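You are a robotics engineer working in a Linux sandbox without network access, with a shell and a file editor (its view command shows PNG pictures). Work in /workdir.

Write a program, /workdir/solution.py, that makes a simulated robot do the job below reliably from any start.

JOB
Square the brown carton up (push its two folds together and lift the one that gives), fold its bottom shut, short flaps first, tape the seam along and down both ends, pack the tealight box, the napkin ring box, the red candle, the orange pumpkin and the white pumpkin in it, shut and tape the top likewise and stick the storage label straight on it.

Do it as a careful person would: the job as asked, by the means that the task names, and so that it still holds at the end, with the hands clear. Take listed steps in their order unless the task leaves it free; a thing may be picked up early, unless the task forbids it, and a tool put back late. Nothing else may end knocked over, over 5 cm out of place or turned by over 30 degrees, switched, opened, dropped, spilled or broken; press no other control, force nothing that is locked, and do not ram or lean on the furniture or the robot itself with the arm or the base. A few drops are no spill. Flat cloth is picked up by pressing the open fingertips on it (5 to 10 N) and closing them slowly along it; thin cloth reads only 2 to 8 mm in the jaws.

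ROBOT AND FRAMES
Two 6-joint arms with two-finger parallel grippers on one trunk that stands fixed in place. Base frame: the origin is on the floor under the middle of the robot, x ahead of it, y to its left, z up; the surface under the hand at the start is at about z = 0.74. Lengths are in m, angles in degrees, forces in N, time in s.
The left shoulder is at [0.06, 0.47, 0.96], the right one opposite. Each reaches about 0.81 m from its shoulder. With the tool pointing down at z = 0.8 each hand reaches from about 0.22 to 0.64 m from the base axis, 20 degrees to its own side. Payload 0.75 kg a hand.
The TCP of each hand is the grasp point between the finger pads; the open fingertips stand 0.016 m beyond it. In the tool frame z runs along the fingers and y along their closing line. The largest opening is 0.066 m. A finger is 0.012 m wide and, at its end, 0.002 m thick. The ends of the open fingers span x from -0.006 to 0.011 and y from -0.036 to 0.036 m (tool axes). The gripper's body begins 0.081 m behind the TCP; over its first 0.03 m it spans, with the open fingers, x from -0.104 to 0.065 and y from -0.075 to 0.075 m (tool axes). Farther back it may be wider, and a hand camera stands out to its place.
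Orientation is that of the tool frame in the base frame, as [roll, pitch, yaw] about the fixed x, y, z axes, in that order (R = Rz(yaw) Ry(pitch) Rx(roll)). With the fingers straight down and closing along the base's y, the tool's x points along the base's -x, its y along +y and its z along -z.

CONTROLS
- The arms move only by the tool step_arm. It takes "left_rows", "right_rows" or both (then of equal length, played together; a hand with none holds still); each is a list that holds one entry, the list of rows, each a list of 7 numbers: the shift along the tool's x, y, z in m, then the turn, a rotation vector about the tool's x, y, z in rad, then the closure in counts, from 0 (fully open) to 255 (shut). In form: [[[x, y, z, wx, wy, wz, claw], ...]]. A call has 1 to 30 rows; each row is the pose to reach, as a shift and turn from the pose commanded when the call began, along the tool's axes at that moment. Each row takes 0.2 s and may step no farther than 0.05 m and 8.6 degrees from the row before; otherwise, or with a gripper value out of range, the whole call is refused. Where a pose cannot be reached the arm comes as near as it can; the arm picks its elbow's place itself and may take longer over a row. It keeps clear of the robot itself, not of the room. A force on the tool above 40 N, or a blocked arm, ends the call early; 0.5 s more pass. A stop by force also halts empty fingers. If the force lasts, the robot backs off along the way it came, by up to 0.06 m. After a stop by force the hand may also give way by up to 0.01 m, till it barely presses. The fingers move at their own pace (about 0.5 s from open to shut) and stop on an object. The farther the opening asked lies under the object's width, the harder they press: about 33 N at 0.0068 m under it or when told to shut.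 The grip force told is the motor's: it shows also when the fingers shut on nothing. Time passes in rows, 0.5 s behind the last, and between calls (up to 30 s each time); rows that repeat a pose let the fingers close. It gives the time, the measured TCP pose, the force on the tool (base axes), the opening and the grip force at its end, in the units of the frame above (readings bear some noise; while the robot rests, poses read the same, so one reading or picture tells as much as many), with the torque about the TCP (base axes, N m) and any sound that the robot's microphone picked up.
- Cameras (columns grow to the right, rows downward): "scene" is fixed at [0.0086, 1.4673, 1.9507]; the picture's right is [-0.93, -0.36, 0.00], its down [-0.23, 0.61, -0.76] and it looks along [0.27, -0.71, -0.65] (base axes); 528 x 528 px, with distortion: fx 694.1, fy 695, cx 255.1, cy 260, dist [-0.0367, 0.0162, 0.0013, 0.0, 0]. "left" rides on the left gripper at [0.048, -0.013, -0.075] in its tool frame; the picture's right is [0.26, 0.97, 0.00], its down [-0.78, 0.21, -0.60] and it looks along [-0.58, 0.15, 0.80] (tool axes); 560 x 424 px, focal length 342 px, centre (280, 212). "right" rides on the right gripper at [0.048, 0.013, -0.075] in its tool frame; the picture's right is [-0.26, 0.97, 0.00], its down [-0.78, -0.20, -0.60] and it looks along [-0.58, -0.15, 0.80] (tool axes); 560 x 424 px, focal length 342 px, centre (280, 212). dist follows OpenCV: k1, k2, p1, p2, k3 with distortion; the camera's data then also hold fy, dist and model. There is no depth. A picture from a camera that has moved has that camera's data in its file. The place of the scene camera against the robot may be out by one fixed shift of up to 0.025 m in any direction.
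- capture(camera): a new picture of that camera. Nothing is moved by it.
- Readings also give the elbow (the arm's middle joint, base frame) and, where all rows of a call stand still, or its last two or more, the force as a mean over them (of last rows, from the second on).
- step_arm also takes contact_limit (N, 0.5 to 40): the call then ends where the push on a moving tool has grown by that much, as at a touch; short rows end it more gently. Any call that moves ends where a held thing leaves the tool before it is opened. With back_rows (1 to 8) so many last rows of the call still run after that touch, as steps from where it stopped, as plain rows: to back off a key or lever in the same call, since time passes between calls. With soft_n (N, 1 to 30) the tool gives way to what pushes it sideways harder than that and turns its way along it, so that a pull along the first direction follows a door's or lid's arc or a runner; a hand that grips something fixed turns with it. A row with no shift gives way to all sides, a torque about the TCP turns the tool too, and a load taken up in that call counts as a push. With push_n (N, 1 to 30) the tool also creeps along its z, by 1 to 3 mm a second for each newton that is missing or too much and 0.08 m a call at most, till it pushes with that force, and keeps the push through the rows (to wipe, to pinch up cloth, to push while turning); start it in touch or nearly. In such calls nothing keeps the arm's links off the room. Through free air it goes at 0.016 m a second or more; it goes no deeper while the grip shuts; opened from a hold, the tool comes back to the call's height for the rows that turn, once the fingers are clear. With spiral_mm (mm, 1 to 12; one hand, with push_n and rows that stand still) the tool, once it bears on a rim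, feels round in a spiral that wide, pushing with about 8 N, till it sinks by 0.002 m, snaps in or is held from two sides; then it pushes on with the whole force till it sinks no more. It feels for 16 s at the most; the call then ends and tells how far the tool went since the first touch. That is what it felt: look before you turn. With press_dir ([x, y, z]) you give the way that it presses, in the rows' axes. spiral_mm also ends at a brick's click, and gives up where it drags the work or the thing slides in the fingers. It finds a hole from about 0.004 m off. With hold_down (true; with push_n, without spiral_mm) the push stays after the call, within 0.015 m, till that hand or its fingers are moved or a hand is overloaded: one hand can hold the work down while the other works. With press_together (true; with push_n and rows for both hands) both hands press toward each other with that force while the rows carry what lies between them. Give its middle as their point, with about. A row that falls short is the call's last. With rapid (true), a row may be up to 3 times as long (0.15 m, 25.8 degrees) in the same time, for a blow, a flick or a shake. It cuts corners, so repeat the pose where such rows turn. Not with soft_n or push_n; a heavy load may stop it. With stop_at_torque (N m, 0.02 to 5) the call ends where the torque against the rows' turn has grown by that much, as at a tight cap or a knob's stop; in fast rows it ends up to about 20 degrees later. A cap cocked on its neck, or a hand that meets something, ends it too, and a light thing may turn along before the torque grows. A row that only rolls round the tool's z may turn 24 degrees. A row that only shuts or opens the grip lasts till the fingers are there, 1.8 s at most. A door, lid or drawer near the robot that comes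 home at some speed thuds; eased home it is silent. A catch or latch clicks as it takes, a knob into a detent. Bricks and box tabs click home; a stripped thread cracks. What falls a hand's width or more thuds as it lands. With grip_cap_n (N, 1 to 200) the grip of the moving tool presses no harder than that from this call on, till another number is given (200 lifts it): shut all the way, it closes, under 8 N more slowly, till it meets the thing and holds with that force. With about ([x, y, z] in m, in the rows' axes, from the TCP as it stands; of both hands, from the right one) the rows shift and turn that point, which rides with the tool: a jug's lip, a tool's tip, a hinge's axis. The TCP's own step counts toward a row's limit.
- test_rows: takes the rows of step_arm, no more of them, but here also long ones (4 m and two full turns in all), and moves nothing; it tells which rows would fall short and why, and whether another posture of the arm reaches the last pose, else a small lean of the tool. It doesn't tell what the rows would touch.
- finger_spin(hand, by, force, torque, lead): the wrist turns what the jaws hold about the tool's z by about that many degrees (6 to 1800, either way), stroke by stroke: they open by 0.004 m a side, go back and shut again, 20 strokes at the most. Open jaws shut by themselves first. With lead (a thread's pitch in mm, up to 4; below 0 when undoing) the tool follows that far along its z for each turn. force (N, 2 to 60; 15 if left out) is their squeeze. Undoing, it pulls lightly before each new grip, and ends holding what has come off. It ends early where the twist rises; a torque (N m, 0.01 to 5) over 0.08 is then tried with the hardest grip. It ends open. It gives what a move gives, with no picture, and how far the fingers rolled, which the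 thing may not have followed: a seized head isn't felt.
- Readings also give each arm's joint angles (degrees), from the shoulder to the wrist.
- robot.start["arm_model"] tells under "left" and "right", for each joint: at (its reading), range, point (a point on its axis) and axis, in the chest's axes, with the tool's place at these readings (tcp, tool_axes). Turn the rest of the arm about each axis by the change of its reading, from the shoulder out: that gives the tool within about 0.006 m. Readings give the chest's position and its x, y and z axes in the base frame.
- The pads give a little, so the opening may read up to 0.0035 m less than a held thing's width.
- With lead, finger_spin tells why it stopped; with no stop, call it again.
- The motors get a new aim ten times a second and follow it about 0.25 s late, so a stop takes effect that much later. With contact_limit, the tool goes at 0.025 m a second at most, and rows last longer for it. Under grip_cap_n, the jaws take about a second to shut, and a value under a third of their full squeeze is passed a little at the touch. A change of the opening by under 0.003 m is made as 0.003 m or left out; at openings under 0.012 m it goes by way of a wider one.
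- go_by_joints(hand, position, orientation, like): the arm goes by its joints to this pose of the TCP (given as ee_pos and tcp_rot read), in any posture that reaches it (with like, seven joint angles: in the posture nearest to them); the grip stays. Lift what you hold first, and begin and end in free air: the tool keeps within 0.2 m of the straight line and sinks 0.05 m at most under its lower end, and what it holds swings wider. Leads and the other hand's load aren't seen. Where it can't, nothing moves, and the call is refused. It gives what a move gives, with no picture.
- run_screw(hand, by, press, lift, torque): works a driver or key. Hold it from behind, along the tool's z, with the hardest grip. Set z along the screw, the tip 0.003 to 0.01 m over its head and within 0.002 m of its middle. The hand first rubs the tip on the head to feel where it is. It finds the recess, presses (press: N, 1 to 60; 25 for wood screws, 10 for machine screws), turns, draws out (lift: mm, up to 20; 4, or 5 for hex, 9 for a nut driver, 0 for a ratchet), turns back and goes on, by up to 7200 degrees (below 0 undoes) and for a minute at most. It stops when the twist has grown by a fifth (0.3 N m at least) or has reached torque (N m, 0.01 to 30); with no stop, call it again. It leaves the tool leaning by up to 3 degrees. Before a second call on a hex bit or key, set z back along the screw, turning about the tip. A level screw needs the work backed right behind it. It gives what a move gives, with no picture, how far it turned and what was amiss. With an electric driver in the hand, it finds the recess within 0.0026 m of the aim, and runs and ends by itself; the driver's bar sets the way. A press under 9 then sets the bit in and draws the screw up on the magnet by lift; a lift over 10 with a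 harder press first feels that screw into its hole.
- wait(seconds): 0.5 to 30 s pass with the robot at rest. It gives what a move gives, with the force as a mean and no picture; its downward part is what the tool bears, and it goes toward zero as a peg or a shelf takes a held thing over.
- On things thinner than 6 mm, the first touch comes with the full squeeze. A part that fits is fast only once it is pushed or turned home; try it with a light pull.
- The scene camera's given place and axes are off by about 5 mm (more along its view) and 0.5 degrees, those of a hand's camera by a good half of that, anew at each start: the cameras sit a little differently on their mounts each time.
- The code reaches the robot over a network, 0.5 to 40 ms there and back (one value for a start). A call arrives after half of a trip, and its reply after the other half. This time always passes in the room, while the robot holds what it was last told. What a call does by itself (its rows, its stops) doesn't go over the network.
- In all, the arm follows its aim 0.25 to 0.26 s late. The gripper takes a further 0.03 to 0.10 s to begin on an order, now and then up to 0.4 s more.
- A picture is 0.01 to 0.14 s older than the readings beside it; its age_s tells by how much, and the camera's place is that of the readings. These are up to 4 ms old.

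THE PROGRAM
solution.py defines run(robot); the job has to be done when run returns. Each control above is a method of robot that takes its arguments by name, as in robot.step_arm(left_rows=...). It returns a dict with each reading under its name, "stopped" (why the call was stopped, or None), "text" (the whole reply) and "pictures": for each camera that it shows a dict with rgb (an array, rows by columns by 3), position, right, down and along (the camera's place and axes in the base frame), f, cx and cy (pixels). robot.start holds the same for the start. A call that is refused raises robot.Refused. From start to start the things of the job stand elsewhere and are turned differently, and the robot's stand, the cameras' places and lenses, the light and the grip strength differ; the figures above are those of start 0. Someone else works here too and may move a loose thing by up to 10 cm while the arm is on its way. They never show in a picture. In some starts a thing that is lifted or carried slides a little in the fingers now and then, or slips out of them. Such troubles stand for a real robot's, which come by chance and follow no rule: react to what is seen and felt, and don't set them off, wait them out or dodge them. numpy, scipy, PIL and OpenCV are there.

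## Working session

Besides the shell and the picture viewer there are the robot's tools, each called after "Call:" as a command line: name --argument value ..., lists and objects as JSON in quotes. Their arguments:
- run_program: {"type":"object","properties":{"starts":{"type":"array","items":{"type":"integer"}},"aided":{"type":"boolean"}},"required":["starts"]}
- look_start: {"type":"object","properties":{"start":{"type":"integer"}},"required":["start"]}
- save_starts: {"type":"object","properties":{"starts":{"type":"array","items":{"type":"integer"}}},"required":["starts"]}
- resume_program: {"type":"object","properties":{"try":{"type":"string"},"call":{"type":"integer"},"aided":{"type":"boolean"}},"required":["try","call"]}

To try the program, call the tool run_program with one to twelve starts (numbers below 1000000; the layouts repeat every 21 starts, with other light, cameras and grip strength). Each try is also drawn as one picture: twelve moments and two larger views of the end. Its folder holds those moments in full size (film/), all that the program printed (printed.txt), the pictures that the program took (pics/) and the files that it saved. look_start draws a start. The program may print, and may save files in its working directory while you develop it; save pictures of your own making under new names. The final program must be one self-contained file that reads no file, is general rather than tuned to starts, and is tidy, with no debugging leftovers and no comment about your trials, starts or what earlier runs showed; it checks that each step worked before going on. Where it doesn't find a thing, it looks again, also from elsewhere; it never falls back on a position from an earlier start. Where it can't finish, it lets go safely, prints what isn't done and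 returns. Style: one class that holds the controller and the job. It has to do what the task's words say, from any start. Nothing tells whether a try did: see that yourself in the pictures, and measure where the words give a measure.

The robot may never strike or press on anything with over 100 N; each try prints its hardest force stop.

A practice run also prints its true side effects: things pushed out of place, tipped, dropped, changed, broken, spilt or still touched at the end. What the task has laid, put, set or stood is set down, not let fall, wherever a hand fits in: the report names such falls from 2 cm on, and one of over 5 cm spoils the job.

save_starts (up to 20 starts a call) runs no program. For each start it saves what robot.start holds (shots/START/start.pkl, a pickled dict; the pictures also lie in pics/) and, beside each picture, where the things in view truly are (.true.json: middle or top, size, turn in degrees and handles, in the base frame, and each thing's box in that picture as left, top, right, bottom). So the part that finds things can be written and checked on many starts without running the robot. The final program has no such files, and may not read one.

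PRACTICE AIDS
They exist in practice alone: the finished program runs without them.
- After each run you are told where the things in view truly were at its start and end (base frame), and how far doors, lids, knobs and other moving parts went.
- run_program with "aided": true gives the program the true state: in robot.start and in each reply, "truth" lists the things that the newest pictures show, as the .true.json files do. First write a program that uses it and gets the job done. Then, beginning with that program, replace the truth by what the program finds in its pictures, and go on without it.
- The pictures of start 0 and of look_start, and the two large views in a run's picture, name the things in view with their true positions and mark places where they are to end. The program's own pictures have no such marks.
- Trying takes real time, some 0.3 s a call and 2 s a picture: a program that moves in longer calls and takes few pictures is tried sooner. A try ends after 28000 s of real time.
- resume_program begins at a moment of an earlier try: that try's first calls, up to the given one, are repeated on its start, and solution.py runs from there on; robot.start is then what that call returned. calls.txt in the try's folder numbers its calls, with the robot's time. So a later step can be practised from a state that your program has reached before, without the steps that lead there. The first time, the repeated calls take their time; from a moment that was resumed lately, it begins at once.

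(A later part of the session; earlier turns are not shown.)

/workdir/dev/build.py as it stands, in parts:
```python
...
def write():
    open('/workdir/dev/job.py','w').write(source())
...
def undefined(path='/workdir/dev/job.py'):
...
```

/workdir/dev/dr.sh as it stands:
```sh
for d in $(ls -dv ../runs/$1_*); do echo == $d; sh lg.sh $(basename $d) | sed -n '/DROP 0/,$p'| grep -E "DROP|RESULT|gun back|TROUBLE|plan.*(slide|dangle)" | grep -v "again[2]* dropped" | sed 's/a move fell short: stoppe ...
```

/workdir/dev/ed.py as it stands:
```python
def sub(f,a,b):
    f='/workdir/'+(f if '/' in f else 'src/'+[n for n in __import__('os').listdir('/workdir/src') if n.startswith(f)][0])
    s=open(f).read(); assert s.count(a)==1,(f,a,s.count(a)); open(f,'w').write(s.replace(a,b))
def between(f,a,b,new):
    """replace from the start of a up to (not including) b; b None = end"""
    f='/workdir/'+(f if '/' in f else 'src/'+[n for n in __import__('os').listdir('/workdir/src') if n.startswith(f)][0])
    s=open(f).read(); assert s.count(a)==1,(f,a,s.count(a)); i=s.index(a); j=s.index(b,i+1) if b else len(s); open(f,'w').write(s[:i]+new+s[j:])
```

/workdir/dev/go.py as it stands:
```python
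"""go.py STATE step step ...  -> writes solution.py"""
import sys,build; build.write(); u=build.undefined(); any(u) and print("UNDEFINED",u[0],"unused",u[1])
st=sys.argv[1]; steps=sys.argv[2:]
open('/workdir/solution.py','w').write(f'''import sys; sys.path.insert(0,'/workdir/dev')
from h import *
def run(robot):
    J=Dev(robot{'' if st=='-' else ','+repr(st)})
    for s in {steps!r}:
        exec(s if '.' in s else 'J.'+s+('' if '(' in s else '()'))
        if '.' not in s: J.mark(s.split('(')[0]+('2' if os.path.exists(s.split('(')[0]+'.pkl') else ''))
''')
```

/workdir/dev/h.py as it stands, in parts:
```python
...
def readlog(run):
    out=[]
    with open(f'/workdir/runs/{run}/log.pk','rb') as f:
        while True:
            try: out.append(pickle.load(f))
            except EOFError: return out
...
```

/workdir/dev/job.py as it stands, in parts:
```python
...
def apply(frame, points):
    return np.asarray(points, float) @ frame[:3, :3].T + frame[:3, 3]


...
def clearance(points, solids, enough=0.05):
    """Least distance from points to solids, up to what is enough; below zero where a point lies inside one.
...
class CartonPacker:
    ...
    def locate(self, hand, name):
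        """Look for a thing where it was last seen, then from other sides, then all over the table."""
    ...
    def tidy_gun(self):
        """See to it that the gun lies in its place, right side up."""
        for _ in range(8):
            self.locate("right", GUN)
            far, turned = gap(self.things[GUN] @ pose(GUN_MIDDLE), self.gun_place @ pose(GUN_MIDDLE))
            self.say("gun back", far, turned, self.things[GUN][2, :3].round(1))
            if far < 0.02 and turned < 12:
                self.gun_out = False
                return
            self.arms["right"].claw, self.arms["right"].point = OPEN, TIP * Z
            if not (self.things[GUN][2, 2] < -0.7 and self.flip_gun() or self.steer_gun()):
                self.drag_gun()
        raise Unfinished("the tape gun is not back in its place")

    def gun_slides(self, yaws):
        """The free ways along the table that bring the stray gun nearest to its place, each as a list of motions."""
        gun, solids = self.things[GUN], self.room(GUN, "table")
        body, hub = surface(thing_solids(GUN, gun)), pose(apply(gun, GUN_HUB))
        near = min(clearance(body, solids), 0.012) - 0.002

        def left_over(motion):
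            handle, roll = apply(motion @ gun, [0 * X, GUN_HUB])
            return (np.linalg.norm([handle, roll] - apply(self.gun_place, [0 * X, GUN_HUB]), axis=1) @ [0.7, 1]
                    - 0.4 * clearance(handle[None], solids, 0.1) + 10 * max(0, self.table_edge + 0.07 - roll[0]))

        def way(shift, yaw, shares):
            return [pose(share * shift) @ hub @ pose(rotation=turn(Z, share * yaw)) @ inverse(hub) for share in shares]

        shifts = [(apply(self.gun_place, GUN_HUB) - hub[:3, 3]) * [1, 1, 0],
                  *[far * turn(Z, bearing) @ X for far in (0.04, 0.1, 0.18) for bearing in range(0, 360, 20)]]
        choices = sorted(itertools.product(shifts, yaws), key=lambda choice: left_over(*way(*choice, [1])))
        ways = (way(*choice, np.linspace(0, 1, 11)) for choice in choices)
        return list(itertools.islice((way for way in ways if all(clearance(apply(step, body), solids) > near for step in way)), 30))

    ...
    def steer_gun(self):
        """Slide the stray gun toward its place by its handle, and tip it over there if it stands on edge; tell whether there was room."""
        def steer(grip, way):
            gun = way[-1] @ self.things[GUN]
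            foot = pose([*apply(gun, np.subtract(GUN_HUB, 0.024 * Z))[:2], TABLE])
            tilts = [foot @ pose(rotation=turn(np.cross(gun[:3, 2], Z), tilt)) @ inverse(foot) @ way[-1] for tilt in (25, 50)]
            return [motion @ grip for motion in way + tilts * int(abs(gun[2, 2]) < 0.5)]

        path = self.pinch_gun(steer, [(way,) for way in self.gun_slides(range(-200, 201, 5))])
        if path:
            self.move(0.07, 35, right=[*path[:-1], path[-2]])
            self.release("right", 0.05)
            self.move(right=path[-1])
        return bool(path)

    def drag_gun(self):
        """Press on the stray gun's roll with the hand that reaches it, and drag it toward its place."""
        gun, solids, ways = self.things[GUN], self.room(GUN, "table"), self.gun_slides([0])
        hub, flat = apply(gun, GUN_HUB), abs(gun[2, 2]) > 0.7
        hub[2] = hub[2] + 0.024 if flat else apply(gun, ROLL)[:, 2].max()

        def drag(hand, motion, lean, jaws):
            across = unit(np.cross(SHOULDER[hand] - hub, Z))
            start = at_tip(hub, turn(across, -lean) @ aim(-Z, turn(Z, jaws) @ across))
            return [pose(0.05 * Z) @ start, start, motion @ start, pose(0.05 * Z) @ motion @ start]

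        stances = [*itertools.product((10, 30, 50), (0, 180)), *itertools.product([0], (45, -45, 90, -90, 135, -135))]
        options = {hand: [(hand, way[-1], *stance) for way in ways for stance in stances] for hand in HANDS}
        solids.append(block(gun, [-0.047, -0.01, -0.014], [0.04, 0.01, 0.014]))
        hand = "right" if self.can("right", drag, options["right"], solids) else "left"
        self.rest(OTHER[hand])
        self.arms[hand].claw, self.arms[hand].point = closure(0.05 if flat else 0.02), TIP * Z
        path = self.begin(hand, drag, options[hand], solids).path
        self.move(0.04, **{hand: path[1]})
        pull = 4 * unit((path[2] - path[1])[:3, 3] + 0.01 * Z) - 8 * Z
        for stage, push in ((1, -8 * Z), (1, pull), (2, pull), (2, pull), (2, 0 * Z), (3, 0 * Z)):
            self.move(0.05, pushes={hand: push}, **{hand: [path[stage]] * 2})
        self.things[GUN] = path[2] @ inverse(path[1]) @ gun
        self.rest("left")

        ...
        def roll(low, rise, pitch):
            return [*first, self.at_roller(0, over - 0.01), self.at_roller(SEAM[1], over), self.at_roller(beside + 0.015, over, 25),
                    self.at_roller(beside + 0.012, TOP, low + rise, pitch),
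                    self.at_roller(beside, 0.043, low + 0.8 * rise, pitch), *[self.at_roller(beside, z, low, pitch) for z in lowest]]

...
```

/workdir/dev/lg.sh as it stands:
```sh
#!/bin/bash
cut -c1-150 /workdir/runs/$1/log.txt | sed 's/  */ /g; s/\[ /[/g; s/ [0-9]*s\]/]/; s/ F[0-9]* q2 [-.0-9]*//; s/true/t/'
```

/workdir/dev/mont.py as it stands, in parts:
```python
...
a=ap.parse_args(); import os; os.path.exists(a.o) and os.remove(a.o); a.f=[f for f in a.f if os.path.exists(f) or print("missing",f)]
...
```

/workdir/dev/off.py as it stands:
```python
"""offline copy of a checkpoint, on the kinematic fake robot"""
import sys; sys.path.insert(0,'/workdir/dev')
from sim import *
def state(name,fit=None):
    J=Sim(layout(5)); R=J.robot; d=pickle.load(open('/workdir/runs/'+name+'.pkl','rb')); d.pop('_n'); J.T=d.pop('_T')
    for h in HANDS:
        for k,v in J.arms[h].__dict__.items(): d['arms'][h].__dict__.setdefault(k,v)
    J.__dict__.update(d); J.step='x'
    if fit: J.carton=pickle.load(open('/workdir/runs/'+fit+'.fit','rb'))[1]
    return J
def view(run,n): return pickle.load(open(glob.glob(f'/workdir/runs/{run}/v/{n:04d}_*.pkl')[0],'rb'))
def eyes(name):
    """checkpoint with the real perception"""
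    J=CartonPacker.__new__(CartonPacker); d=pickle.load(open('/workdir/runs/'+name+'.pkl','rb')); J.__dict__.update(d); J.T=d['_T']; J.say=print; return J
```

```bash
cd /workdir/dev && python3 - <<'E'
from ed import *
sub('50','for tilt in (25, 50)]','for tilt in (22, 44)]')
sub('50','''    def gun_slides(self, yaws):
        """The free ways along the table that bring the stray gun nearest to its place, each as a list of motions."""''','''    def gun_slides(self, yaws, freedom):
        """The free ways along the table that bring the stray gun nearest to its place, each as a list of motions.

        freedom is how much room round its handle counts against that nearness.
        """''')
sub('50','- 0.4 * clearance(handle[None], solids, 0.1)','- freedom * clearance(handle[None], solids, 0.13)')
sub('50','self.gun_slides(range(-200, 201, 5))','self.gun_slides(range(-200, 201, 5), 0.4)')
sub('50','self.gun_slides([0])','self.gun_slides([0], 2)')
E
python3 -c "import build; build.write(); print(build.undefined())"; (timeout 550 python3 x_t.py 1 21 23 26 35 > /tmp/o1 2>&1 &  timeout 550 python3 x_t.py 2 29 34 37 39 > /tmp/o2 2>&1; wait); cat /tmp/o1 /tmp/o2 | wc -l; cat /tmp/o1 /tmp/o2 | grep -E "drag|[a-z] [0-9]+$" | grep -E "drag|[^k] [0-9]+$" | cut -c1-220
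```

```text
([], [])
42
21 s 2 [ 0.41 -0.35] yaw -62 0.15/107 drag3:50 0.20/107 pinch2:10 0.05/37 pinch2:19 0.00/2 ok 35
29 s 4 [0.5  0.03] yaw -114 0.50/118 drag3:-8 0.53/118 drag3:-3 0.57/118 drag3:7 0.53/118 drag3:-3 0.57/118 the tape gun is not back in its place 26
29 2 2 [ 0.57 -0.11] yaw 114 0.34/127 drag3:12 0.31/127 drag3:38 0.29/127 drag3:38 0.31/127 drag3:38 0.29/127 the tape gun is not back in its place 14
34 s 1 [ 0.47 -0.23] yaw -49 0.10/178 drag3:15 0.08/178 drag3:15 0.12/178 pinch3:19 0.15/69 pinch2:25 0.00/0 ok 27
37 s 2 [ 0.5 -0.3] yaw -12 0.13/90 drag3:50 0.09/90 drag3:22 0.06/90 drag3:22 0.09/90 drag3:22 0.06/90 the tape gun is not back in its place 85
37 s 0 [ 0.36 -0.61] yaw -6 0.43/7 pinch2:16 0.00/17 pinch2:17 0.00/17 pinch2:17 0.00/17 pinch2:17 0.00/17 the tape gun is not back in its place 36
39 2 0 [ 0.51 -0.02] yaw -47 0.50/36 drag3:0 0.57/36 drag3:42 0.54/36 drag3:-1 0.49/36 drag3:20 0.44/36 the tape gun is not back in its place 19
```

```bash
cd /workdir/dev && python3 - <<'E'
from ed import *
sub('50','''    def gun_slides(self, yaws, freedom):
        """The free ways along the table that bring the stray gun nearest to its place, each as a list of motions.

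        freedom is how much room round its handle counts against that nearness.
        """''','''    def gun_slides(self, yaws, shunned=()):
        """The free ways along the table that bring the stray gun toward its place and off some spots, each as a list of motions."""''')
sub('50','''                    - freedom * clearance(handle[None], solids, 0.13) + 10 * max(0, self.table_edge + 0.07 - roll[0]))''',
'''                    - (1.5 if shunned else 0.3) * clearance(handle[None], solids, 0.12) + 10 * max(0, self.table_edge + 0.07 - roll[0])
                    + 4 * sum(max(0, 0.1 - np.linalg.norm(roll - spot)) for spot in shunned))''')
sub('50','self.gun_slides(range(-200, 201, 5), 0.4)','self.gun_slides(range(-200, 201, 5))')
sub('50','self.gun_slides([0], 2)','self.gun_slides([0], shunned)')
sub('50','def drag_gun(self):','def drag_gun(self, shunned):')
sub('50','''        for _ in range(8):
            self.locate("right", GUN)''','''        cramped = []
        for tried in range(9):
            self.locate("right", GUN)''')
sub('50','if far < 0.02 and turned < 12:','if far < 0.02 + 0.002 * tried and turned < 12 + 1.5 * tried:')
sub('50','''                self.drag_gun()''','''                cramped.append(apply(self.things[GUN], GUN_HUB))
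                self.drag_gun(cramped)''')
sub('dev/x_t.py','[:9]','[:17]')
E
python3 -c "import build; build.write(); print(build.undefined())"; (timeout 550 python3 x_t.py 1 21 23 26 35 > /tmp/o1 2>&1 &  timeout 550 python3 x_t.py 2 29 34 37 39 > /tmp/o2 2>&1; wait); cat /tmp/o1 /tmp/o2 | wc -l; cat /tmp/o1 /tmp/o2 | grep -E "drag|[^k] [0-9]+$" | cut -c1-260
```

```text
([], [])
42
21 s 2 [ 0.41 -0.35] yaw -62 0.15/107 drag3:50 0.17/107 drag3:50 0.11/107 drag3:50 0.21/107 pinch2:11 0.07/47 pinch2:19 0.00/2 ok 55
29 s 4 [0.5  0.03] yaw -114 0.50/118 drag3:-9 0.60/118 drag3:8 0.57/118 drag3:-3 0.59/118 drag3:8 0.56/118 drag3:-3 0.59/118 drag3:8 0.57/118 drag3:-3 0.59/118 drag3:8 0.56/118 the tape gun is not back in its place 30
29 2 2 [ 0.57 -0.11] yaw 114 0.34/127 drag3:12 0.29/127 drag3:50 0.25/127 pinch2:10 0.06/19 pinch2:23 0.00/0 ok 12
34 s 1 [ 0.47 -0.23] yaw -49 0.10/178 drag3:15 0.08/178 drag3:15 0.12/178 pinch3:19 0.15/69 pinch2:25 0.00/0 ok 29
37 s 2 [ 0.5 -0.3] yaw -12 0.13/90 drag3:37 0.06/90 drag3:43 0.16/90 drag3:50 0.22/90 drag3:41 0.21/90 pinch2:9 0.13/33 pinch2:16 0.00/21 pinch2:15 0.00/16 ok 63
39 2 0 [ 0.51 -0.02] yaw -47 0.50/36 drag3:0 0.57/36 drag3:20 0.63/36 drag3:-2 0.49/36 drag3:-2 0.46/36 drag3:29 0.41/36 drag3:15 0.43/36 drag3:35 0.43/36 drag3:15 0.40/36 the tape gun is not back in its place 23
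```

```bash
cd /workdir/dev && sed -i 's/(slide|dangle)/(pinch|drag)/' dr.sh && python3 go.py - 'import x_drag; x_drag.test(J,5)' && cat ../solution.py
```

```text
import sys; sys.path.insert(0,'/workdir/dev')
from h import *
def run(robot):
    J=Dev(robot)
    for s in ['import x_drag; x_drag.test(J,5)']:
        exec(s if '.' in s else 'J.'+s+('' if '(' in s else '()'))
        if '.' not in s: J.mark(s.split('(')[0]+('2' if os.path.exists(s.split('(')[0]+'.pkl') else ''))
```

Call:
run_program --starts '[21,23,29,37]' --aided true

```text
start 21: the program ran to its end; ended at 2857 s after 1196 calls; force stops 0; side effects: none; picture: runs/105_start21/film.png
truly, at the start (base frame, m): brown carton middle [0.428, 0.234, 0.742], turned -93.0 degrees; tealight box middle [0.667, 0.209, 0.758], turned 122.0 degrees; brown carton inside top [0.378, 0.236, 0.828], turned -93.0 degrees; napkin ring box middle [0.525, 0.462, 0.76], turned 131.0 degrees; red candle middle [0.642, 0.418, 0.761], turned 70.0 degrees; orange pumpkin middle [0.35, 0.408, 0.762], turned -89.0 degrees; white pumpkin middle [0.342, 0.518, 0.762], turned -148.0 degrees; storage label middle [0.709, -0.255, 0.815], turned -104.0 degrees; brown carton back bottom flap middle [0.321, 0.069, 0.752], turned to 0.0 degrees (shut 90.0, open 0.0); brown carton back wall middle [0.42, 0.064, 0.752], turned to 178.0 degrees (shut 90.0, open 0.0); brown carton front bottom flap middle [0.329, 0.239, 0.742], turned to 0.0 degrees (shut 90.0, open 0.0); brown carton back top flap middle [0.519, 0.06, 0.752], turned to 0.0 degrees (shut 90.0, open 0.0); brown carton left bottom flap middle [0.335, 0.273, 0.749], turned to 0.0 degrees (shut 90.0, open 0.0); brown carton left wall middle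 [0.429, 0.269, 0.749], turned to 2.0 degrees (shut 90.0, open 0.0); brown carton front top flap middle [0.526, 0.229, 0.742], turned to 0.0 degrees (shut 90.0, open 0.0); brown carton left top flap middle [0.524, 0.265, 0.749], turned to 0.0 degrees (shut 90.0, open 0.0)
truly, at the end (base frame, m): tealight box middle [0.667, 0.209, 0.758], turned 122.0 degrees; napkin ring box middle [0.525, 0.462, 0.76], turned 131.0 degrees; red candle middle [0.642, 0.418, 0.761], turned 70.0 degrees; orange pumpkin middle [0.35, 0.411, 0.762], turned -89.0 degrees; white pumpkin middle [0.342, 0.518, 0.762], turned -148.0 degrees; storage label middle [0.709, -0.255, 0.815], turned -104.0 degrees; red tape gun middle [0.392, -0.274, 0.827], turned 32.0 degrees; brown carton right bottom flap middle [0.437, -0.106, 0.934], turned to 88.9 degrees (shut 90.0, open 0.0); brown carton front bottom flap middle [0.345, -0.072, 0.963], turned to 53.2 degrees (shut 90.0, open 0.0); brown carton left wall middle [0.317, 0.055, 0.881], turned to 87.7 degrees (shut 90.0, open 0.0); brown carton left bottom flap middle [0.341, 0.019, 0.934], turned to 88.9 degrees (shut 90.0, open 0.0); brown carton back bottom flap middle [0.433, -0.015, 0.963], turned to 53.1 degrees (shut 90.0, open 0.0)
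truly, parts that move: brown carton back bottom flap turns from 90 (shut) to 0 (open) degrees: 0 at the start, 0 to 90.3 on the way, 53.1 at the end; brown carton back wall turns from 90 (shut) to 0 (open) degrees: 178 at the start, 47 to 178 on the way, 92.3 at the end; brown carton front bottom flap turns from 90 (shut) to 0 (open) degrees: 0 at the start, 0 to 90.3 on the way, 53.2 at the end; brown carton back top flap turns from 90 (shut) to 0 (open) degrees: 0 at the start, 0 to 1.9 on the way, 1.3 at the end; brown carton left bottom flap turns from 90 (shut) to 0 (open) degrees: 0 at the start, 0 to 125.9 on the way, 88.9 at the end; brown carton left wall turns from 90 (shut) to 0 (open) degrees: 2 at the start, 2 to 133 on the way, 87.7 at the end; brown carton front top flap turns from 90 (shut) to 0 (open) degrees: 0 at the start, 0 to 1.2 on the way, 0.7 at the end; brown carton left top flap turns from 90 (shut) to 0 (open) degrees: 0 at the start, 0 to 0.3 on the way, 0.3 at the end
The carton is packed, taped and labelled.

start 23: the program ran to its end; ended at 1849 s after 838 calls; force stops 0; side effects: tape gun on the floor; picture: runs/105_start23/film.png
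truly, at the start (base frame, m): brown carton middle [0.5, -0.015, 0.742], turned -90.0 degrees; tealight box middle [0.458, 0.287, 0.758], turned 24.0 degrees; brown carton inside top [0.45, -0.015, 0.828], turned -90.0 degrees; napkin ring box middle [0.707, 0.177, 0.76], turned -99.0 degrees; red candle middle [0.455, 0.159, 0.761], turned -153.0 degrees; orange pumpkin middle [0.454, 0.38, 0.762], turned 103.0 degrees; white pumpkin middle [0.367, 0.191, 0.762], turned 41.0 degrees; storage label middle [0.725, -0.44, 0.815], turned -90.0 degrees; brown carton back bottom flap middle [0.401, -0.185, 0.752], turned to 0.0 degrees (shut 90.0, open 0.0); brown carton front bottom flap middle [0.401, -0.015, 0.742], turned to 0.0 degrees (shut 90.0, open 0.0); brown carton left bottom flap middle [0.405, 0.02, 0.749], turned to 0.0 degrees (shut 90.0, open 0.0); brown carton back wall middle [0.5, -0.185, 0.752], turned to 178.0 degrees (shut 90.0, open 0.0); brown carton left wall middle [0.5, 0.02, 0.749], turned to 2.0 degrees (shut 90.0, open 0.0); brown carton back top flap middle [0.599, -0.185, 0.752], turned to 0.0 degrees (shut 90.0, open 0.0); brown carton front top flap middle [0.599, -0.015, 0.742], turned to 0.0 degrees (shut 90.0, open 0.0); brown carton left top flap middle [0.595, 0.02, 0.749], turned to 0.0 degrees (shut 90.0, open 0.0)
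truly, at the end (base frame, m): brown carton middle [0.346, -0.14, 0.881], turned -59.0 degrees; tealight box middle [0.458, 0.287, 0.758], turned 24.0 degrees; napkin ring box middle [0.707, 0.177, 0.76], turned -99.0 degrees; red candle middle [0.455, 0.159, 0.761], turned -153.0 degrees; orange pumpkin middle [0.454, 0.38, 0.762], turned 103.0 degrees; white pumpkin middle [0.367, 0.191, 0.762], turned 41.0 degrees; storage label middle [0.725, -0.44, 0.815], turned -90.0 degrees; brown carton right bottom flap middle [0.461, -0.162, 0.935], turned to 87.5 degrees (shut 90.0, open 0.0); brown carton front bottom flap middle [0.376, -0.122, 0.963], turned to 52.8 degrees (shut 90.0, open 0.0); brown carton right wall middle [0.484, -0.199, 0.881], turned to 89.9 degrees (shut 90.0, open 0.0); brown carton right top flap middle [0.484, -0.199, 0.787], turned to -0.0 degrees (shut 90.0, open 0.0); brown carton back bottom flap middle [0.465, -0.067, 0.964], turned to 51.9 degrees (shut 90.0, open 0.0); brown carton front top flap middle [0.348, -0.139, 0.783], turned to 2.0 degrees (shut 90.0, open 0.0); brown carton left bottom flap middle [0.379, -0.028, 0.935], turned to 87.5 degrees (shut 90.0, open 0.0); brown carton back wall middle [0.494, -0.049, 0.881], turned to 90.1 degrees (shut 90.0, open 0.0)
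truly, parts that move: brown carton back bottom flap turns from 90 (shut) to 0 (open) degrees: 0 at the start, 0 to 90.3 on the way, 51.9 at the end; brown carton front bottom flap turns from 90 (shut) to 0 (open) degrees: 0 at the start, 0 to 90.3 on the way, 52.8 at the end; brown carton left bottom flap turns from 90 (shut) to 0 (open) degrees: 0 at the start, 0 to 129.2 on the way, 87.5 at the end; brown carton back wall turns from 90 (shut) to 0 (open) degrees: 178 at the start, 45.1 to 178 on the way, 90.1 at the end; brown carton left wall turns from 90 (shut) to 0 (open) degrees: 2 at the start, 2 to 134.9 on the way, 89.9 at the end; brown carton back top flap turns from 90 (shut) to 0 (open) degrees: 0 at the start, 0 to 0.3 on the way, 0.1 at the end; brown carton front top flap turns from 90 (shut) to 0 (open) degrees: 0 at the start, -0.1 to 2 on the way, 2 at the end; brown carton left top flap turns from 90 (shut) to 0 (open) degrees: 0 at the start, 0 to 0 on the way, -0 at the end
The carton is packed, taped and labelled.

start 29: the program ran to its end; ended at 1638 s after 752 calls; force stops 0; side effects: tape gun is still touched; picture: runs/105_start29/film.png
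truly, at the start (base frame, m): brown carton middle [0.499, -0.054, 0.742], turned -92.0 degrees; tealight box middle [0.321, 0.159, 0.758], turned -178.0 degrees; brown carton inside top [0.449, -0.052, 0.828], turned -92.0 degrees; napkin ring box middle [0.411, 0.26, 0.76], turned -88.0 degrees; red candle middle [0.46, 0.365, 0.761], turned -110.0 degrees; orange pumpkin middle [0.515, 0.259, 0.762], turned 2.0 degrees; white pumpkin middle [0.437, 0.158, 0.762], turned -142.0 degrees; storage label middle [0.682, -0.48, 0.815], turned -76.0 degrees; brown carton left bottom flap middle [0.405, -0.015, 0.749], turned to 0.0 degrees (shut 90.0, open 0.0); brown carton front bottom flap middle [0.4, -0.05, 0.742], turned to 0.0 degrees (shut 90.0, open 0.0); brown carton left wall middle [0.5, -0.018, 0.749], turned to 2.0 degrees (shut 90.0, open 0.0); brown carton back bottom flap middle [0.394, -0.22, 0.752], turned to 0.0 degrees (shut 90.0, open 0.0); brown carton right bottom flap middle [0.397, -0.255, 0.745], turned to -0.0 degrees (shut 90.0, open 0.0); brown carton left top flap middle [0.595, -0.022, 0.749], turned to 0.0 degrees (shut 90.0, open 0.0); brown carton back wall middle [0.493, -0.223, 0.752], turned to 178.0 degrees (shut 90.0, open 0.0); brown carton right wall middle [0.492, -0.259, 0.745], turned to 2.0 degrees (shut 90.0, open 0.0)
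truly, at the end (base frame, m): brown carton middle [0.52, -0.037, 0.881], turned -79.0 degrees; tealight box middle [0.321, 0.159, 0.758], turned -178.0 degrees; napkin ring box middle [0.411, 0.26, 0.76], turned -88.0 degrees; orange pumpkin middle [0.515, 0.259, 0.762], turned 2.0 degrees; white pumpkin middle [0.437, 0.158, 0.762], turned -142.0 degrees; storage label middle [0.682, -0.48, 0.815], turned -76.0 degrees; red tape gun middle [0.531, -0.237, 1.113], turned 26.0 degrees; brown carton front bottom flap middle [0.553, -0.03, 0.964], turned to 52.2 degrees (shut 90.0, open 0.0); brown carton left bottom flap middle [0.59, 0.057, 0.935], turned to 87.5 degrees (shut 90.0, open 0.0); brown carton left wall middle [0.582, 0.099, 0.881], turned to 89.9 degrees (shut 90.0, open 0.0); brown carton right bottom flap middle [0.62, -0.098, 0.935], turned to 87.5 degrees (shut 90.0, open 0.0); brown carton back bottom flap middle [0.657, -0.011, 0.964], turned to 52.1 degrees (shut 90.0, open 0.0); brown carton right wall middle [0.628, -0.14, 0.881], turned to 89.9 degrees (shut 90.0, open 0.0); brown carton front top flap middle [0.52, -0.037, 0.783], turned to 1.2 degrees (shut 90.0, open 0.0); brown carton left top flap middle [0.582, 0.099, 0.787], turned to -0.0 degrees (shut 90.0, open 0.0); brown carton back wall middle [0.69, -0.004, 0.881], turned to 90.1 degrees (shut 90.0, open 0.0)
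truly, parts that move: brown carton left bottom flap turns from 90 (shut) to 0 (open) degrees: 0 at the start, 0 to 125.8 on the way, 87.5 at the end; brown carton front bottom flap turns from 90 (shut) to 0 (open) degrees: 0 at the start, 0 to 90.3 on the way, 52.2 at the end; brown carton left wall turns from 90 (shut) to 0 (open) degrees: 2 at the start, 2 to 135 on the way, 89.9 at the end; brown carton back bottom flap turns from 90 (shut) to 0 (open) degrees: 0 at the start, -0.1 to 90.3 on the way, 52.1 at the end; brown carton right bottom flap turns from 90 (shut) to 0 (open) degrees: -0 at the start, -0 to 124.2 on the way, 87.5 at the end; brown carton left top flap turns from 90 (shut) to 0 (open) degrees: 0 at the start, 0 to 0 on the way, -0 at the end; brown carton back wall turns from 90 (shut) to 0 (open) degrees: 178 at the start, 45 to 178 on the way, 90.1 at the end; brown carton right wall turns from 90 (shut) to 0 (open) degrees: 2 at the start, 2 to 135 on the way, 89.9 at the end
The carton is packed, taped and labelled.

start 37: the program ran to its end; ended at 1516 s after 693 calls; force stops 3, the hardest at 49 N; side effects: none; picture: runs/105_start37/film.png
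truly, at the start (base frame, m): brown carton middle [0.334, 0.22, 0.742], turned -90.0 degrees; tealight box middle [0.561, -0.015, 0.758], turned -138.0 degrees; brown carton inside top [0.285, 0.22, 0.828], turned -90.0 degrees; napkin ring box middle [0.564, 0.512, 0.76], turned 162.0 degrees; red candle middle [0.63, 0.305, 0.761], turned 127.0 degrees; orange pumpkin middle [0.373, 0.469, 0.762], turned -108.0 degrees; white pumpkin middle [0.543, 0.411, 0.762], turned 179.0 degrees; storage label middle [0.665, -0.175, 0.815], turned -82.0 degrees; brown carton back wall middle [0.335, 0.05, 0.752], turned to 178.0 degrees (shut 90.0, open 0.0); brown carton back bottom flap middle [0.236, 0.05, 0.752], turned to 0.0 degrees (shut 90.0, open 0.0); brown carton back top flap middle [0.434, 0.051, 0.752], turned to 0.0 degrees (shut 90.0, open 0.0); brown carton front bottom flap middle [0.236, 0.22, 0.742], turned to 0.0 degrees (shut 90.0, open 0.0); red tape gun middle [0.407, -0.166, 0.769], turned 2.0 degrees; brown carton left wall middle [0.334, 0.255, 0.749], turned to 2.0 degrees (shut 90.0, open 0.0); brown carton left bottom flap middle [0.239, 0.255, 0.749], turned to 0.0 degrees (shut 90.0, open 0.0); brown carton front top flap middle [0.433, 0.221, 0.742], turned to 0.0 degrees (shut 90.0, open 0.0)
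truly, at the end (base frame, m): brown carton middle [0.272, -0.034, 0.881], turned -50.0 degrees; tealight box middle [0.552, 0.204, 0.758], turned 156.0 degrees; brown carton inside top [0.339, 0.021, 0.931], turned -50.0 degrees; napkin ring box middle [0.564, 0.512, 0.76], turned 162.0 degrees; red candle middle [0.63, 0.305, 0.761], turned 127.0 degrees; orange pumpkin middle [0.373, 0.469, 0.762], turned -108.0 degrees; white pumpkin middle [0.543, 0.411, 0.762], turned 179.0 degrees; storage label middle [0.665, -0.175, 0.815], turned -82.0 degrees; brown carton left bottom flap middle [0.289, 0.081, 0.935], turned to 87.9 degrees (shut 90.0, open 0.0); brown carton right wall middle [0.417, -0.073, 0.881], turned to 89.4 degrees (shut 90.0, open 0.0); brown carton front bottom flap middle [0.299, -0.012, 0.963], turned to 52.8 degrees (shut 90.0, open 0.0); brown carton right bottom flap middle [0.39, -0.04, 0.935], turned to 87.8 degrees (shut 90.0, open 0.0); red tape gun middle [0.403, -0.174, 0.769], turned 10.0 degrees; brown carton left wall middle [0.262, 0.114, 0.881], turned to 89.4 degrees (shut 90.0, open 0.0); brown carton back bottom flap middle [0.381, 0.054, 0.964], turned to 51.2 degrees (shut 90.0, open 0.0); brown carton right top flap middle [0.417, -0.073, 0.787], turned to 0.0 degrees (shut 90.0, open 0.0)
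truly, parts that move: brown carton back wall turns from 90 (shut) to 0 (open) degrees: 178 at the start, 45.2 to 178 on the way, 90.6 at the end; brown carton back bottom flap turns from 90 (shut) to 0 (open) degrees: 0 at the start, 0 to 90.3 on the way, 51.2 at the end; brown carton back top flap turns from 90 (shut) to 0 (open) degrees: 0 at the start, 0 to 1.2 on the way, 1.2 at the end; brown carton front bottom flap turns from 90 (shut) to 0 (open) degrees: 0 at the start, 0 to 90.3 on the way, 52.8 at the end; brown carton left wall turns from 90 (shut) to 0 (open) degrees: 2 at the start, 2 to 134.8 on the way, 89.4 at the end; brown carton left bottom flap turns from 90 (shut) to 0 (open) degrees: 0 at the start, 0 to 129.8 on the way, 87.9 at the end; brown carton front top flap turns from 90 (shut) to 0 (open) degrees: 0 at the start, 0 to 1.9 on the way, 0.7 at the end; brown carton left top flap turns from 90 (shut) to 0 (open) degrees: 0 at the start, 0 to 0 on the way, -0 at the end
The carton is packed, taped and labelled.
```

```bash
cd /workdir/dev && sh dr.sh 105 | cut -c1-3300
```

```text
== ../runs/105_start21
[317] DROP 0|[343] gb 0.35 175.03 [0.1 -0.1 -1. ]|[346] pinch [1, 0] 19|[362] gb 0.01 174.81 [0. -0.1 -1. ]|[365] pinch [-1, 45] 15|[373] pinch [-1, 45] 15|[387] gb 0.03 173.67 [0. -0.1 -1. ]|[390] pinch [-1, 45] 15|[403] gb 0.02 176.91 [0. 0.1 -1. ]|[406] pinch [-1, 0] 15|[421] gb 0.03 175.86 [0. 0.1 -1. ]|[424] pinch [-1, 0] 17|[441] gb 0.03 176.29 [0.1 -0.1 -1. ]|[444] pinch [-1, 45] 15|[457] gb 0.02 177.09 [0. 0.1 -1. ]|[460] pinch [-1, 45] 15|[467] pinch [-1, 45] 15|[474] pinch [-1, 45] 15|[481] pinch [-1, 45] 15|[486] TROUBLE 4 again the tape gun does not stay where it is seen @ again:16 tidy_gun:1852 steer_gun:1907|[502] gb 0.06 177.79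 [0. 0. -1.]|[505] pinch [-1, 45] 15|[515] pinch [-1, 45] 15|[528] gb 0.02 177.25 [0. 0.1 -1. ]|[531] pinch [-1, 45] 15|[537] pinch [-1, 45] 15|[551] gb 0.03 175.04 [0. -0.1 -1. ]|[554] pinch [-1, 45] 15|[566] gb 0.03 174.33 [0.1 -0.1 -1. ]|[569] pinch [-1, 45] 15|[577] pinch [-1, 45] 15|[584] pinch [-1, 45] 15|[598] gb 0.04 178.82 [0. 0. -1.]|[601] pinch [-1, 45] 15|[614] gb 0.03 175.15 [0. 0.1 -1. ]|[617] pinch [-1, 45] 15|[633] gb 0.03 174.92 [0.1 -0.1 -1. ]|[636] pinch [-1, 45] 15|[642] pinch [-1, 45] 15|[648] pinch [-1, 45] 15|[661] gb 0.04 174.97 [0. 0.1 -1. ]|[664] pinch [-1, 45] 15|[681] gb 0.02 174.37 [0.1 -0.1 -1. ]|[684] pinch [-1, 45] 15|[693] TROUBLE 5 again the tape gun is not back in its place @ again:16 tidy_gun:1855|[710] gb 0.03 178.18 [0. 0. -1.]|[713] pinch [-1, 25, 1] 7|[760] gb 0.14 69.50 [0. 0. 1.]|[763] pinch [1, -45] 21|[779] gb 0.02 3.18 [0. 0. 1.]|[780] RESULT 0 True|[797] DROP 1|[863] TROUBLE 7 again2 the tape gun is not to be seen @ again:16 tidy_gun:1845 locate:1274|[925] TROUBLE 8 again2 the tape gun is not to be seen @ again:16 tidy_gun:1845 locate:1274|[944] gb 0.21 179.17 [0.1 0. -1. ]|[945] TROUBLE 9 again2 the left hand has no room for its drag @ again:16 tidy_gun:1854 drag_gun:1931 begi|[1008] TROUBLE 10 again2 the tape gun is not to be seen @ again:16 tidy_gun:1845 locate:1274|[1070] TROUBLE 11 again2 the tape gun is not to be seen @ again:16 tidy_gun:1845 locate:1274|[1132] TROUBLE 12 again2 the tape gun is not to be seen @ again:16 tidy_gun:1845 locate:1274|[1194] TROUBLE 13 again2 the tape gun is not to be seen @ again:16 tidy_gun:1845 locate:1274|[1196] RESULT 1 False|
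== ../runs/105_start23
[217] DROP 0|[240] gb 0.16 158.84 [-0.3 0.2 -0.9]|[246] pinch [1, 0, 1] 19|[249] pinch [1, 0, 1] 19|[291] gb 0.08 36.77 [0. 0. 1.]|[294] pinch [-1, 0] 26|[308] gb 0.00 2.34 [0. 0. 1.]|[309] RESULT 0 True|[326] DROP 1|[349] gb 0.13 82.06 [0. 0. 1.]|[350] drag [10, 0] 22|[366] gb 0.04 44.79 [0. 0. 1.]|[369] pinch [1, 0] 26|[381] gb 0.00 0.19 [0. 0. 1.]|[382] RESULT 1 True|[398] DROP 2|[464] TROUBLE 4 again22 the tape gun is not to be seen @ again:16 tidy_gun:1845 locate:1274|[526] TROUBLE 5 again22 the tape gun is not to be seen @ again:16 tidy_gun:1845 locate:1274|[588] TROUBLE 6 again22 the tape gun is not to be seen @ again:16 tidy_gun:1845 locate:1274|[650] TROUBLE 7 again22 the tape gun is not to be seen @ again:16 tidy_gun:1845 locate:1274|[712] TROUBLE 8 again22 the tape gun is not to be seen @ again:16 tidy_gun:1845 locate:1274|[774] TROUBLE 9 again22 the tape gun is not to be seen @ again:16 tidy_gun:1845 locate:1274|[836] TROUBLE 10 again22 the tape gun is not to be seen @ again:16 tidy_gun:1845 locate:1274|[838] RESULT 2 False|
== ../runs/105_start29
[223] DROP 0|[246] gb 0.04 178.68 [0. -0. -1.]|[249] pinch [1, 0, 1] 19|[292] gb 0.07 35.38 [0. 0. 1.]|[295] pinch [-1, 0] 28|[310] gb 0.00 2.00 [0. 0. 1.]|[311] RESULT 0 True|[326] DROP 1|[372] gb 0.22 178.69 [0.1 0. -1. ]|[375] pinch [1, 0, 1] 19|[379] pinch [1, 0, 1] 19|[415] gb 0.07 34.16 [0. 0. 1.]|[418] pinch [-1, 0] 26|[435] gb 0.00 0.51 [0. 0. 1.]|[436] RESULT 1 True|[451] DROP 2|[474] gb 0.05 108.10 [0.4 -0.9 -0. ]|[477] pinch [1, 0] 17|[489] gb 0.07 15.64 [0. 0. 1.]|[492] pinch [1, 0] 30|[504] gb 0.00 1.48 [0. 0. 1.]|[505] RESULT 2 True|[519] DROP 3|[542] gb 0.18 171.35 [-0.3 -0. -1. ]|[548] pinch [1, 0, 1] 26|[594] TROUBLE 5 again222 the hand touches nothing @ again:16 tidy_gun:1852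 flip_gun:1962 feel:685|[650] TROUBLE 6 again222 the tape gun is not to be seen @ again:16 tidy_gun:1845 locate:1274|[670] TROUBLE 7 again222 the carton is not as it should be @ again:16 see_seam:1998 see_carton:1355|[690] TROUBLE 8 again222 the carton is not as it should be @ again:16 see_seam:1998 see_carton:1355|[710] TROUBLE 9 again222 the carton is not as it should be @ again:16 see_seam:1998 see_carton:1355|[730] TROUBLE 10 again222 the carton is not as it should be @ again:16 see_seam:1998 see_carton:1355|[750] TROUBLE 11 again222 the carton is not as it should be @ again:16 see_seam:1998 see_carton:1355|[752] RESULT 3 False|
== ../runs/105_start37
[235] DROP 0|[261] gb 0.40 116.12 [0.4 -0.9 0.1]|[264] pinch [-1, -45] 15|[275] TROUBLE 2 again row 1 (hand): the force on the tool passed its limit at 40 N (the readings are from|[293] gb 0.42 79.88 [0. 0. 1.]|[296] pinch [-1, 0] 21|[309] gb 0.00 9.63 [0. 0. 1.]|[310] RESULT 0 True|[327] DROP 1|[373] gb 0.18 124.11 [0.3 -0.9 0. ]|[376] pinch [-1, 0] 15|[389] gb 0.07 20.24 [0. 0. 1.]|[392] pinch [-1, 25] 21|[404] gb 0.00 1.20 [0. 0. 1.]|[405] RESULT 1 True|[419] DROP 2|[442] gb 0.31 132.14 [0. 0. 1.]|[445] pinch [-1, -45] 18|[455] TROUBLE 5 again22 row 1 (hand): the force on the tool passed its limit at 40 N (the readings are fr|[473] gb 0.32 133.10 [0. 0. 1.]|[476] pinch [-1, -45] 19|[487] TROUBLE 6 again22 row 1 (hand): the force on the tool passed its limit at 49 N (the readings are fr|[505] gb 0.34 132.13 [0. 0. 1.]|[506] drag [10, 0] 50|[519] gb 0.15 133.98 [0. 0. 1.]|[522] pinch [-1, 0] 17|[540] gb 0.00 7.59 [0. 0. 1.]|[541] RESULT 2 True|[558] DROP 3|[604] gb 0.15 106.14 [0.4 -0.9 -0. ]|[607] pinch [-1, 0] 16|[620] gb 0.07 14.83 [0. 0. 1.]|[623] pinch [-1, 25] 23|[637] gb 0.00 1.54 [0. 0. 1.]|[638] RESULT 3 True|[651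] DROP 4|[674] gb 0.16 59.43 [0. 0. 1.]|[677] pinch [-1, 0] 17|[692] gb 0.00 8.25 [0. 0. 1.]|[693] RESULT 4 True|
```

```bash
cd /workdir/dev && sh lg.sh 105_start29 | sed -n '/^\[519\]/,/^\[650\]/p' | cut -c1-170 | head -40; ls ../runs/105_start29/v | grep scene; ls ../runs/105_start21/v | grep scene;  ls ../runs/105_start37/v | grep scene
```

```text
[519] DROP 3 [0.4016 -0.3226 0.9122]
[520] !! step_arm None ['heard: thud']
[522] STEP again222
[522] TROUBLE 4 again222 dropped @ again:15
[524] MARK trouble4
[536] carton q0.58 err [0. -1. -0.] y-0.2 skew -0.3 [53. 87. 54. 88.]
[536] bbf=52.1 fbf=52.6 lbf=87.5 rbf=87.5 rw=89.9 C(292 -117 881 y-55 t90)
[539] see tape gun m0.81 q0.33 [-5. 267. -0.] y-23
[539] see tape gun m0.90 q0.27 [-254. 326. -7.] y-2
[539] see tape gun m0.76 q0.06 [52. 146. -12.] y-1
[539] see tape gun m0.82 q0.12 [55. 148. -1.] y-3
[539] see tape gun m0.62 q0.13 [-183. 171. 146.] y12
[539] see tape gun m0.69 q0.26 [75. 172. 62.] y5
[539] see tape gun m0.82 q0.24 [-245. 322. 61.] y-2
[539] see tape gun m0.60 q0.02 [1. 113. 54.] y6
[539] see tape gun m0.58 q0.16 [99. 319. 58.] y-28
[542] see tape gun m0.87 q0.61 [-5. -7. 0.] y-3
[542] see tape gun m1.00 q0.09 [-333. 274. -9.] y25
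[542] see tape gun m0.74 q0.26 [-314. 152. -12.] y-7
[542] see tape gun m0.78 q0.07 [36. 147. -1.] y-4
[542] see tape gun m0.52 q0.13 [55. 254. 145.] y-34
[542] see tape gun m0.74 q0.40 [-63. -10. 61.] y-16
[542] see tape gun m0.96 q0.40 [-58. 123. 61.] y43
[542] see tape gun m0.67 q0.25 [-321. 117. 55.] y-0
[542] see tape gun m0.66 q0.26 [-320. 116. 59.] y-1
[542] gun back 0.1863 171.359 [-0.3 -0. -1. ]
[545] see tape gun m1.67 q0.73 [-1. -9. 2.] y-0
[548] see tape gun m1.60 q0.72 [-2. -9. 3.] y-0
[548] plan right pinch [1, 0, 1] 26
[553] see tape gun m0.00 q0.78 [-1. -11. 3.] y0
[557] grasp tape gun 0.0218 15.8
[594] TROUBLE 5 again222 the right hand touches nothing @ again:16 tidy_gun:1852 flip_gun:1962 feel:685
[596] MARK trouble5
[608] carton q0.59 err [0. -1. 0.] y-0.2 skew 0.1 [53. 87. 55. 88.]
[608] bbf=52.1 fbf=52.6 lbf=87.5 rbf=87.5 rw=89.9 C(292 -117 881 y-55 t90)
[630] see tape gun m1.22 q0.06 [46. -428. -443.] y-42
[630] see tape gun m1.07 q0.17 [-281. -275. -451.] y-39
[630] see tape gun m0.99 q0.10 [-330. -120. -456.] y11
[630] see tape gun m1.05 q0.13 [-316. -102. -444.] y27
[630] see tape gun m1.02 q0.11 [-193. 22. -298.] y21
0227_scene_trouble.jpg
0330_scene_trouble.jpg
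0455_scene_trouble.jpg
0523_scene_trouble.jpg
0595_scene_trouble.jpg
0651_scene_trouble.jpg
0671_scene_trouble.jpg
0691_scene_trouble.jpg
0711_scene_trouble.jpg
0731_scene_trouble.jpg
0751_scene_trouble.jpg
0079_scene_trouble.jpg
0130_scene_trouble.jpg
0321_scene_trouble.jpg
0487_scene_trouble.jpg
0694_scene_trouble.jpg
0801_scene_trouble.jpg
0864_scene_trouble.jpg
0926_scene_trouble.jpg
0946_scene_trouble.jpg
1009_scene_trouble.jpg
1071_scene_trouble.jpg
1133_scene_trouble.jpg
1195_scene_trouble.jpg
0239_scene_trouble.jpg
0276_scene_trouble.jpg
0331_scene_trouble.jpg
0423_scene_trouble.jpg
0456_scene_trouble.jpg
0488_scene_trouble.jpg
0562_scene_trouble.jpg
0655_scene_trouble.jpg
```

```bash
cd /workdir/dev && cat mont.py | head -30; R=../runs; python3 - <<'E'
import cv2, numpy as np
R='/workdir/runs/'
fs=['105_start29/v/0523','105_start29/v/0595','105_start29/v/0651','105_start21/v/0487','105_start21/v/0864','105_start37/v/0456']
ims=[cv2.resize(cv2.imread(R+f+'_scene_trouble.jpg')[60:320,130:390],None,fx=1.7,fy=1.7,interpolation=cv2.INTER_CUBIC) for f in fs]
cv2.imwrite('/tmp/a.png',np.vstack([np.hstack(ims[:3]),np.hstack(ims[3:])]))
E
```

```text
#!/usr/bin/env python3
"""mont.py [-c cols] [-s scale] [-g gamma] files... -> /tmp/a.png"""
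import sys, argparse
from PIL import Image, ImageDraw
ap=argparse.ArgumentParser(); ap.add_argument('-c',type=int,default=3); ap.add_argument('-s',type=float,default=1); ap.add_argument('-g',type=float,default=0.7); ap.add_argument('-o',default='/tmp/a.png'); ap.add_argument('-b',default=None); ap.add_argument('f',nargs='+')
a=ap.parse_args(); import os; os.path.exists(a.o) and os.remove(a.o); a.f=[f for f in a.f if os.path.exists(f) or print("missing",f)]
ims=[Image.open(f).convert('RGB') for f in a.f]
if a.b: ims=[i.crop(tuple(map(int,a.b.split(',')))) for i in ims]
ims=[i.resize((int(i.width*a.s),int(i.height*a.s)),Image.LANCZOS).point(lambda v:min(255,int(255*(v/255)**a.g))) for i in ims]
w=max(i.width for i in ims); h=max(i.height for i in ims); c=min(a.c,len(ims))
W=Image.new('RGB',(w*c,h*((len(ims)+c-1)//c)))
d=ImageDraw.Draw(W)
for k,i in enumerate(ims):
    W.paste(i,((k%c)*w,(k//c)*h)); p=a.f[k].split('/'); d.text(((k%c)*w+3,(k//c)*h+2),(p[-3][4:]+' ' if len(p)>2 else '')+p[-1][:-4],fill=(0,255,255))
W.save(a.o)
```

View /tmp/a.png

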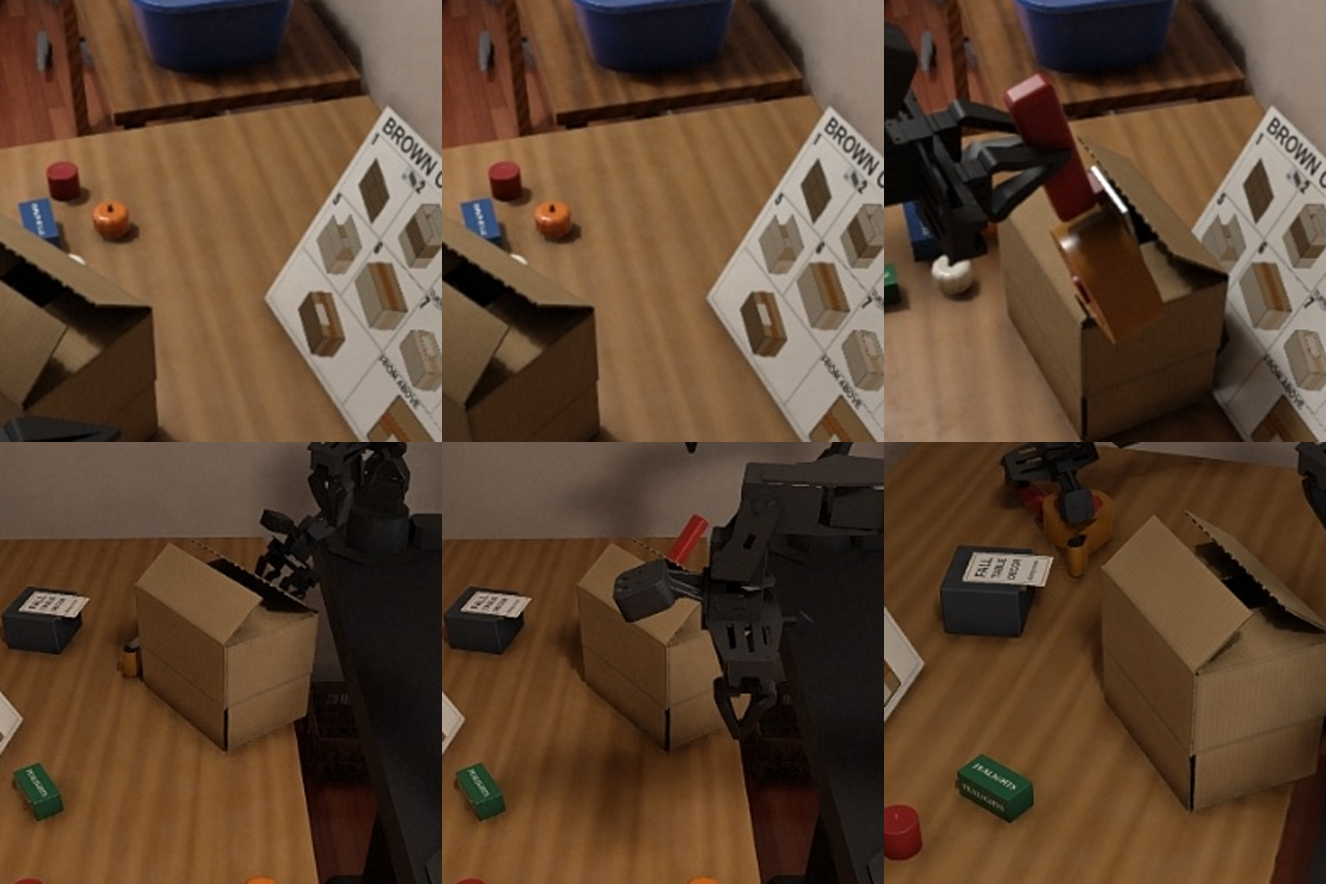

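```bash
cd /workdir/dev && sh lg.sh 105_start37 | sed -n '/^\[442\] gun back/,/^\[457\]/p;/^\[473\] gun back/,/^\[489\]/p;/^\[261\] gun back/,/^\[277\]/p' | grep -v "see tape gun m[01]\.[1-9]" | cut -c1-330; grep -n "def readlog" -A12 h.py; sed -n '448,456p' ../runs/105_start37/calls.txt | cut -c1-200
```

```text
[261] gun back 0.4046 116.1208 [0.4 -0.9 0.1]
[264] plan right pinch [-1, -45] 15
[269] see tape gun m0.00 q0.77 [-7. -11. 0.] y-1
[273] !! step_arm stopped in row 1 (right hand): the force on the tool passed its limit at 40 N (the readings are from after the stop); the commanded 
[275] TROUBLE 2 again a move fell short: stopped in row 1 (right hand): the force on the tool passed its limit at 40 N (the readings are from aft
[277] MARK trouble2
[442] gun back 0.311 132.1496 [0. 0. 1.]
[445] plan right pinch [-1, -45] 18
[449] see tape gun m0.00 q0.68 [-0. -12. 1.] y-1
[453] !! step_arm stopped in row 1 (right hand): the force on the tool passed its limit at 40 N (the readings are from after the stop); the commanded 
[455] TROUBLE 5 again22 a move fell short: stopped in row 1 (right hand): the force on the tool passed its limit at 40 N (the readings are from a
[457] MARK trouble5
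[473] gun back 0.3299 133.1075 [0. 0. 1.]
[476] plan right pinch [-1, -45] 19
[480] see tape gun m0.00 q0.70 [-2. -11. 2.] y-1
[485] !! step_arm stopped in row 1 (right hand): the force on the tool passed its limit at 49 N (the readings are from after the stop); the commanded 
[487] TROUBLE 6 again22 a move fell short: stopped in row 1 (right hand): the force on the tool passed its limit at 49 N (the readings are from 
[489] MARK trouble6
111:def readlog(run):
112-    out=[]
113-    with open(f'/workdir/runs/{run}/log.pk','rb') as f:
114-        while True:
115-            try: out.append(pickle.load(f))
116-            except EOFError: return out
117-def true_box(J,off=(-0.001,0.005,0)):
118-    T=J.robot.T; l,r=np.array(T['left wall']['centre']),np.array(T['right wall']['centre']); d=l-r
119-    return pose((l+r)/2+off,turn(Z,np.degrees(np.arctan2(-d[0],d[1]))))
120-
121-def draw(v,solids):
122-    im=np.ascontiguousarray(v.rgb[...,::-1]); im[~v.clear]//=2
123-    P=np.vstack([apply(f,corners(-h,h)) for f,h in solids]); l,t=along_lines(P,np.vstack([BLOCK_EDGES+k for k in range(0,len(P),8)]),.006)
448 971.7 s step_arm
449 971.7 s capture
450 973.3 s step_arm
451 975.2 s step_arm
452 976.0 s step_arm
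453 977.0 s step_arm
454 977.8 s go_by_joints
455 978.5 s go_by_joints
456 978.6 s capture
```

```bash
cd /workdir/dev && python3 - <<'E'
from h import *
L=readlog('105_start37')
print(type(L[0]), L[0].keys() if isinstance(L[0],dict) else [type(x) for x in L[0]])
for n in (271,272,273,451,452,453,483,484,485):
    e=L[n-1]
    r=e[-1] if not isinstance(e,dict) else e
    r=[x for x in (e if not isinstance(e,dict) else [e,*e.values()]) if isinstance(x,dict) and 'right_ee_pos' in x][0]
    print(n,r['right_ee_pos'],r['right_tcp_rot'],r['right_force'],r['right_width'],r['right_joint angles'])
E
```

```text
<class 'dict'> dict_keys(['left', 'right'])Traceback (most recent call last):
  File "<stdin>", line 7, in <module>
IndexError: list index out of range
```

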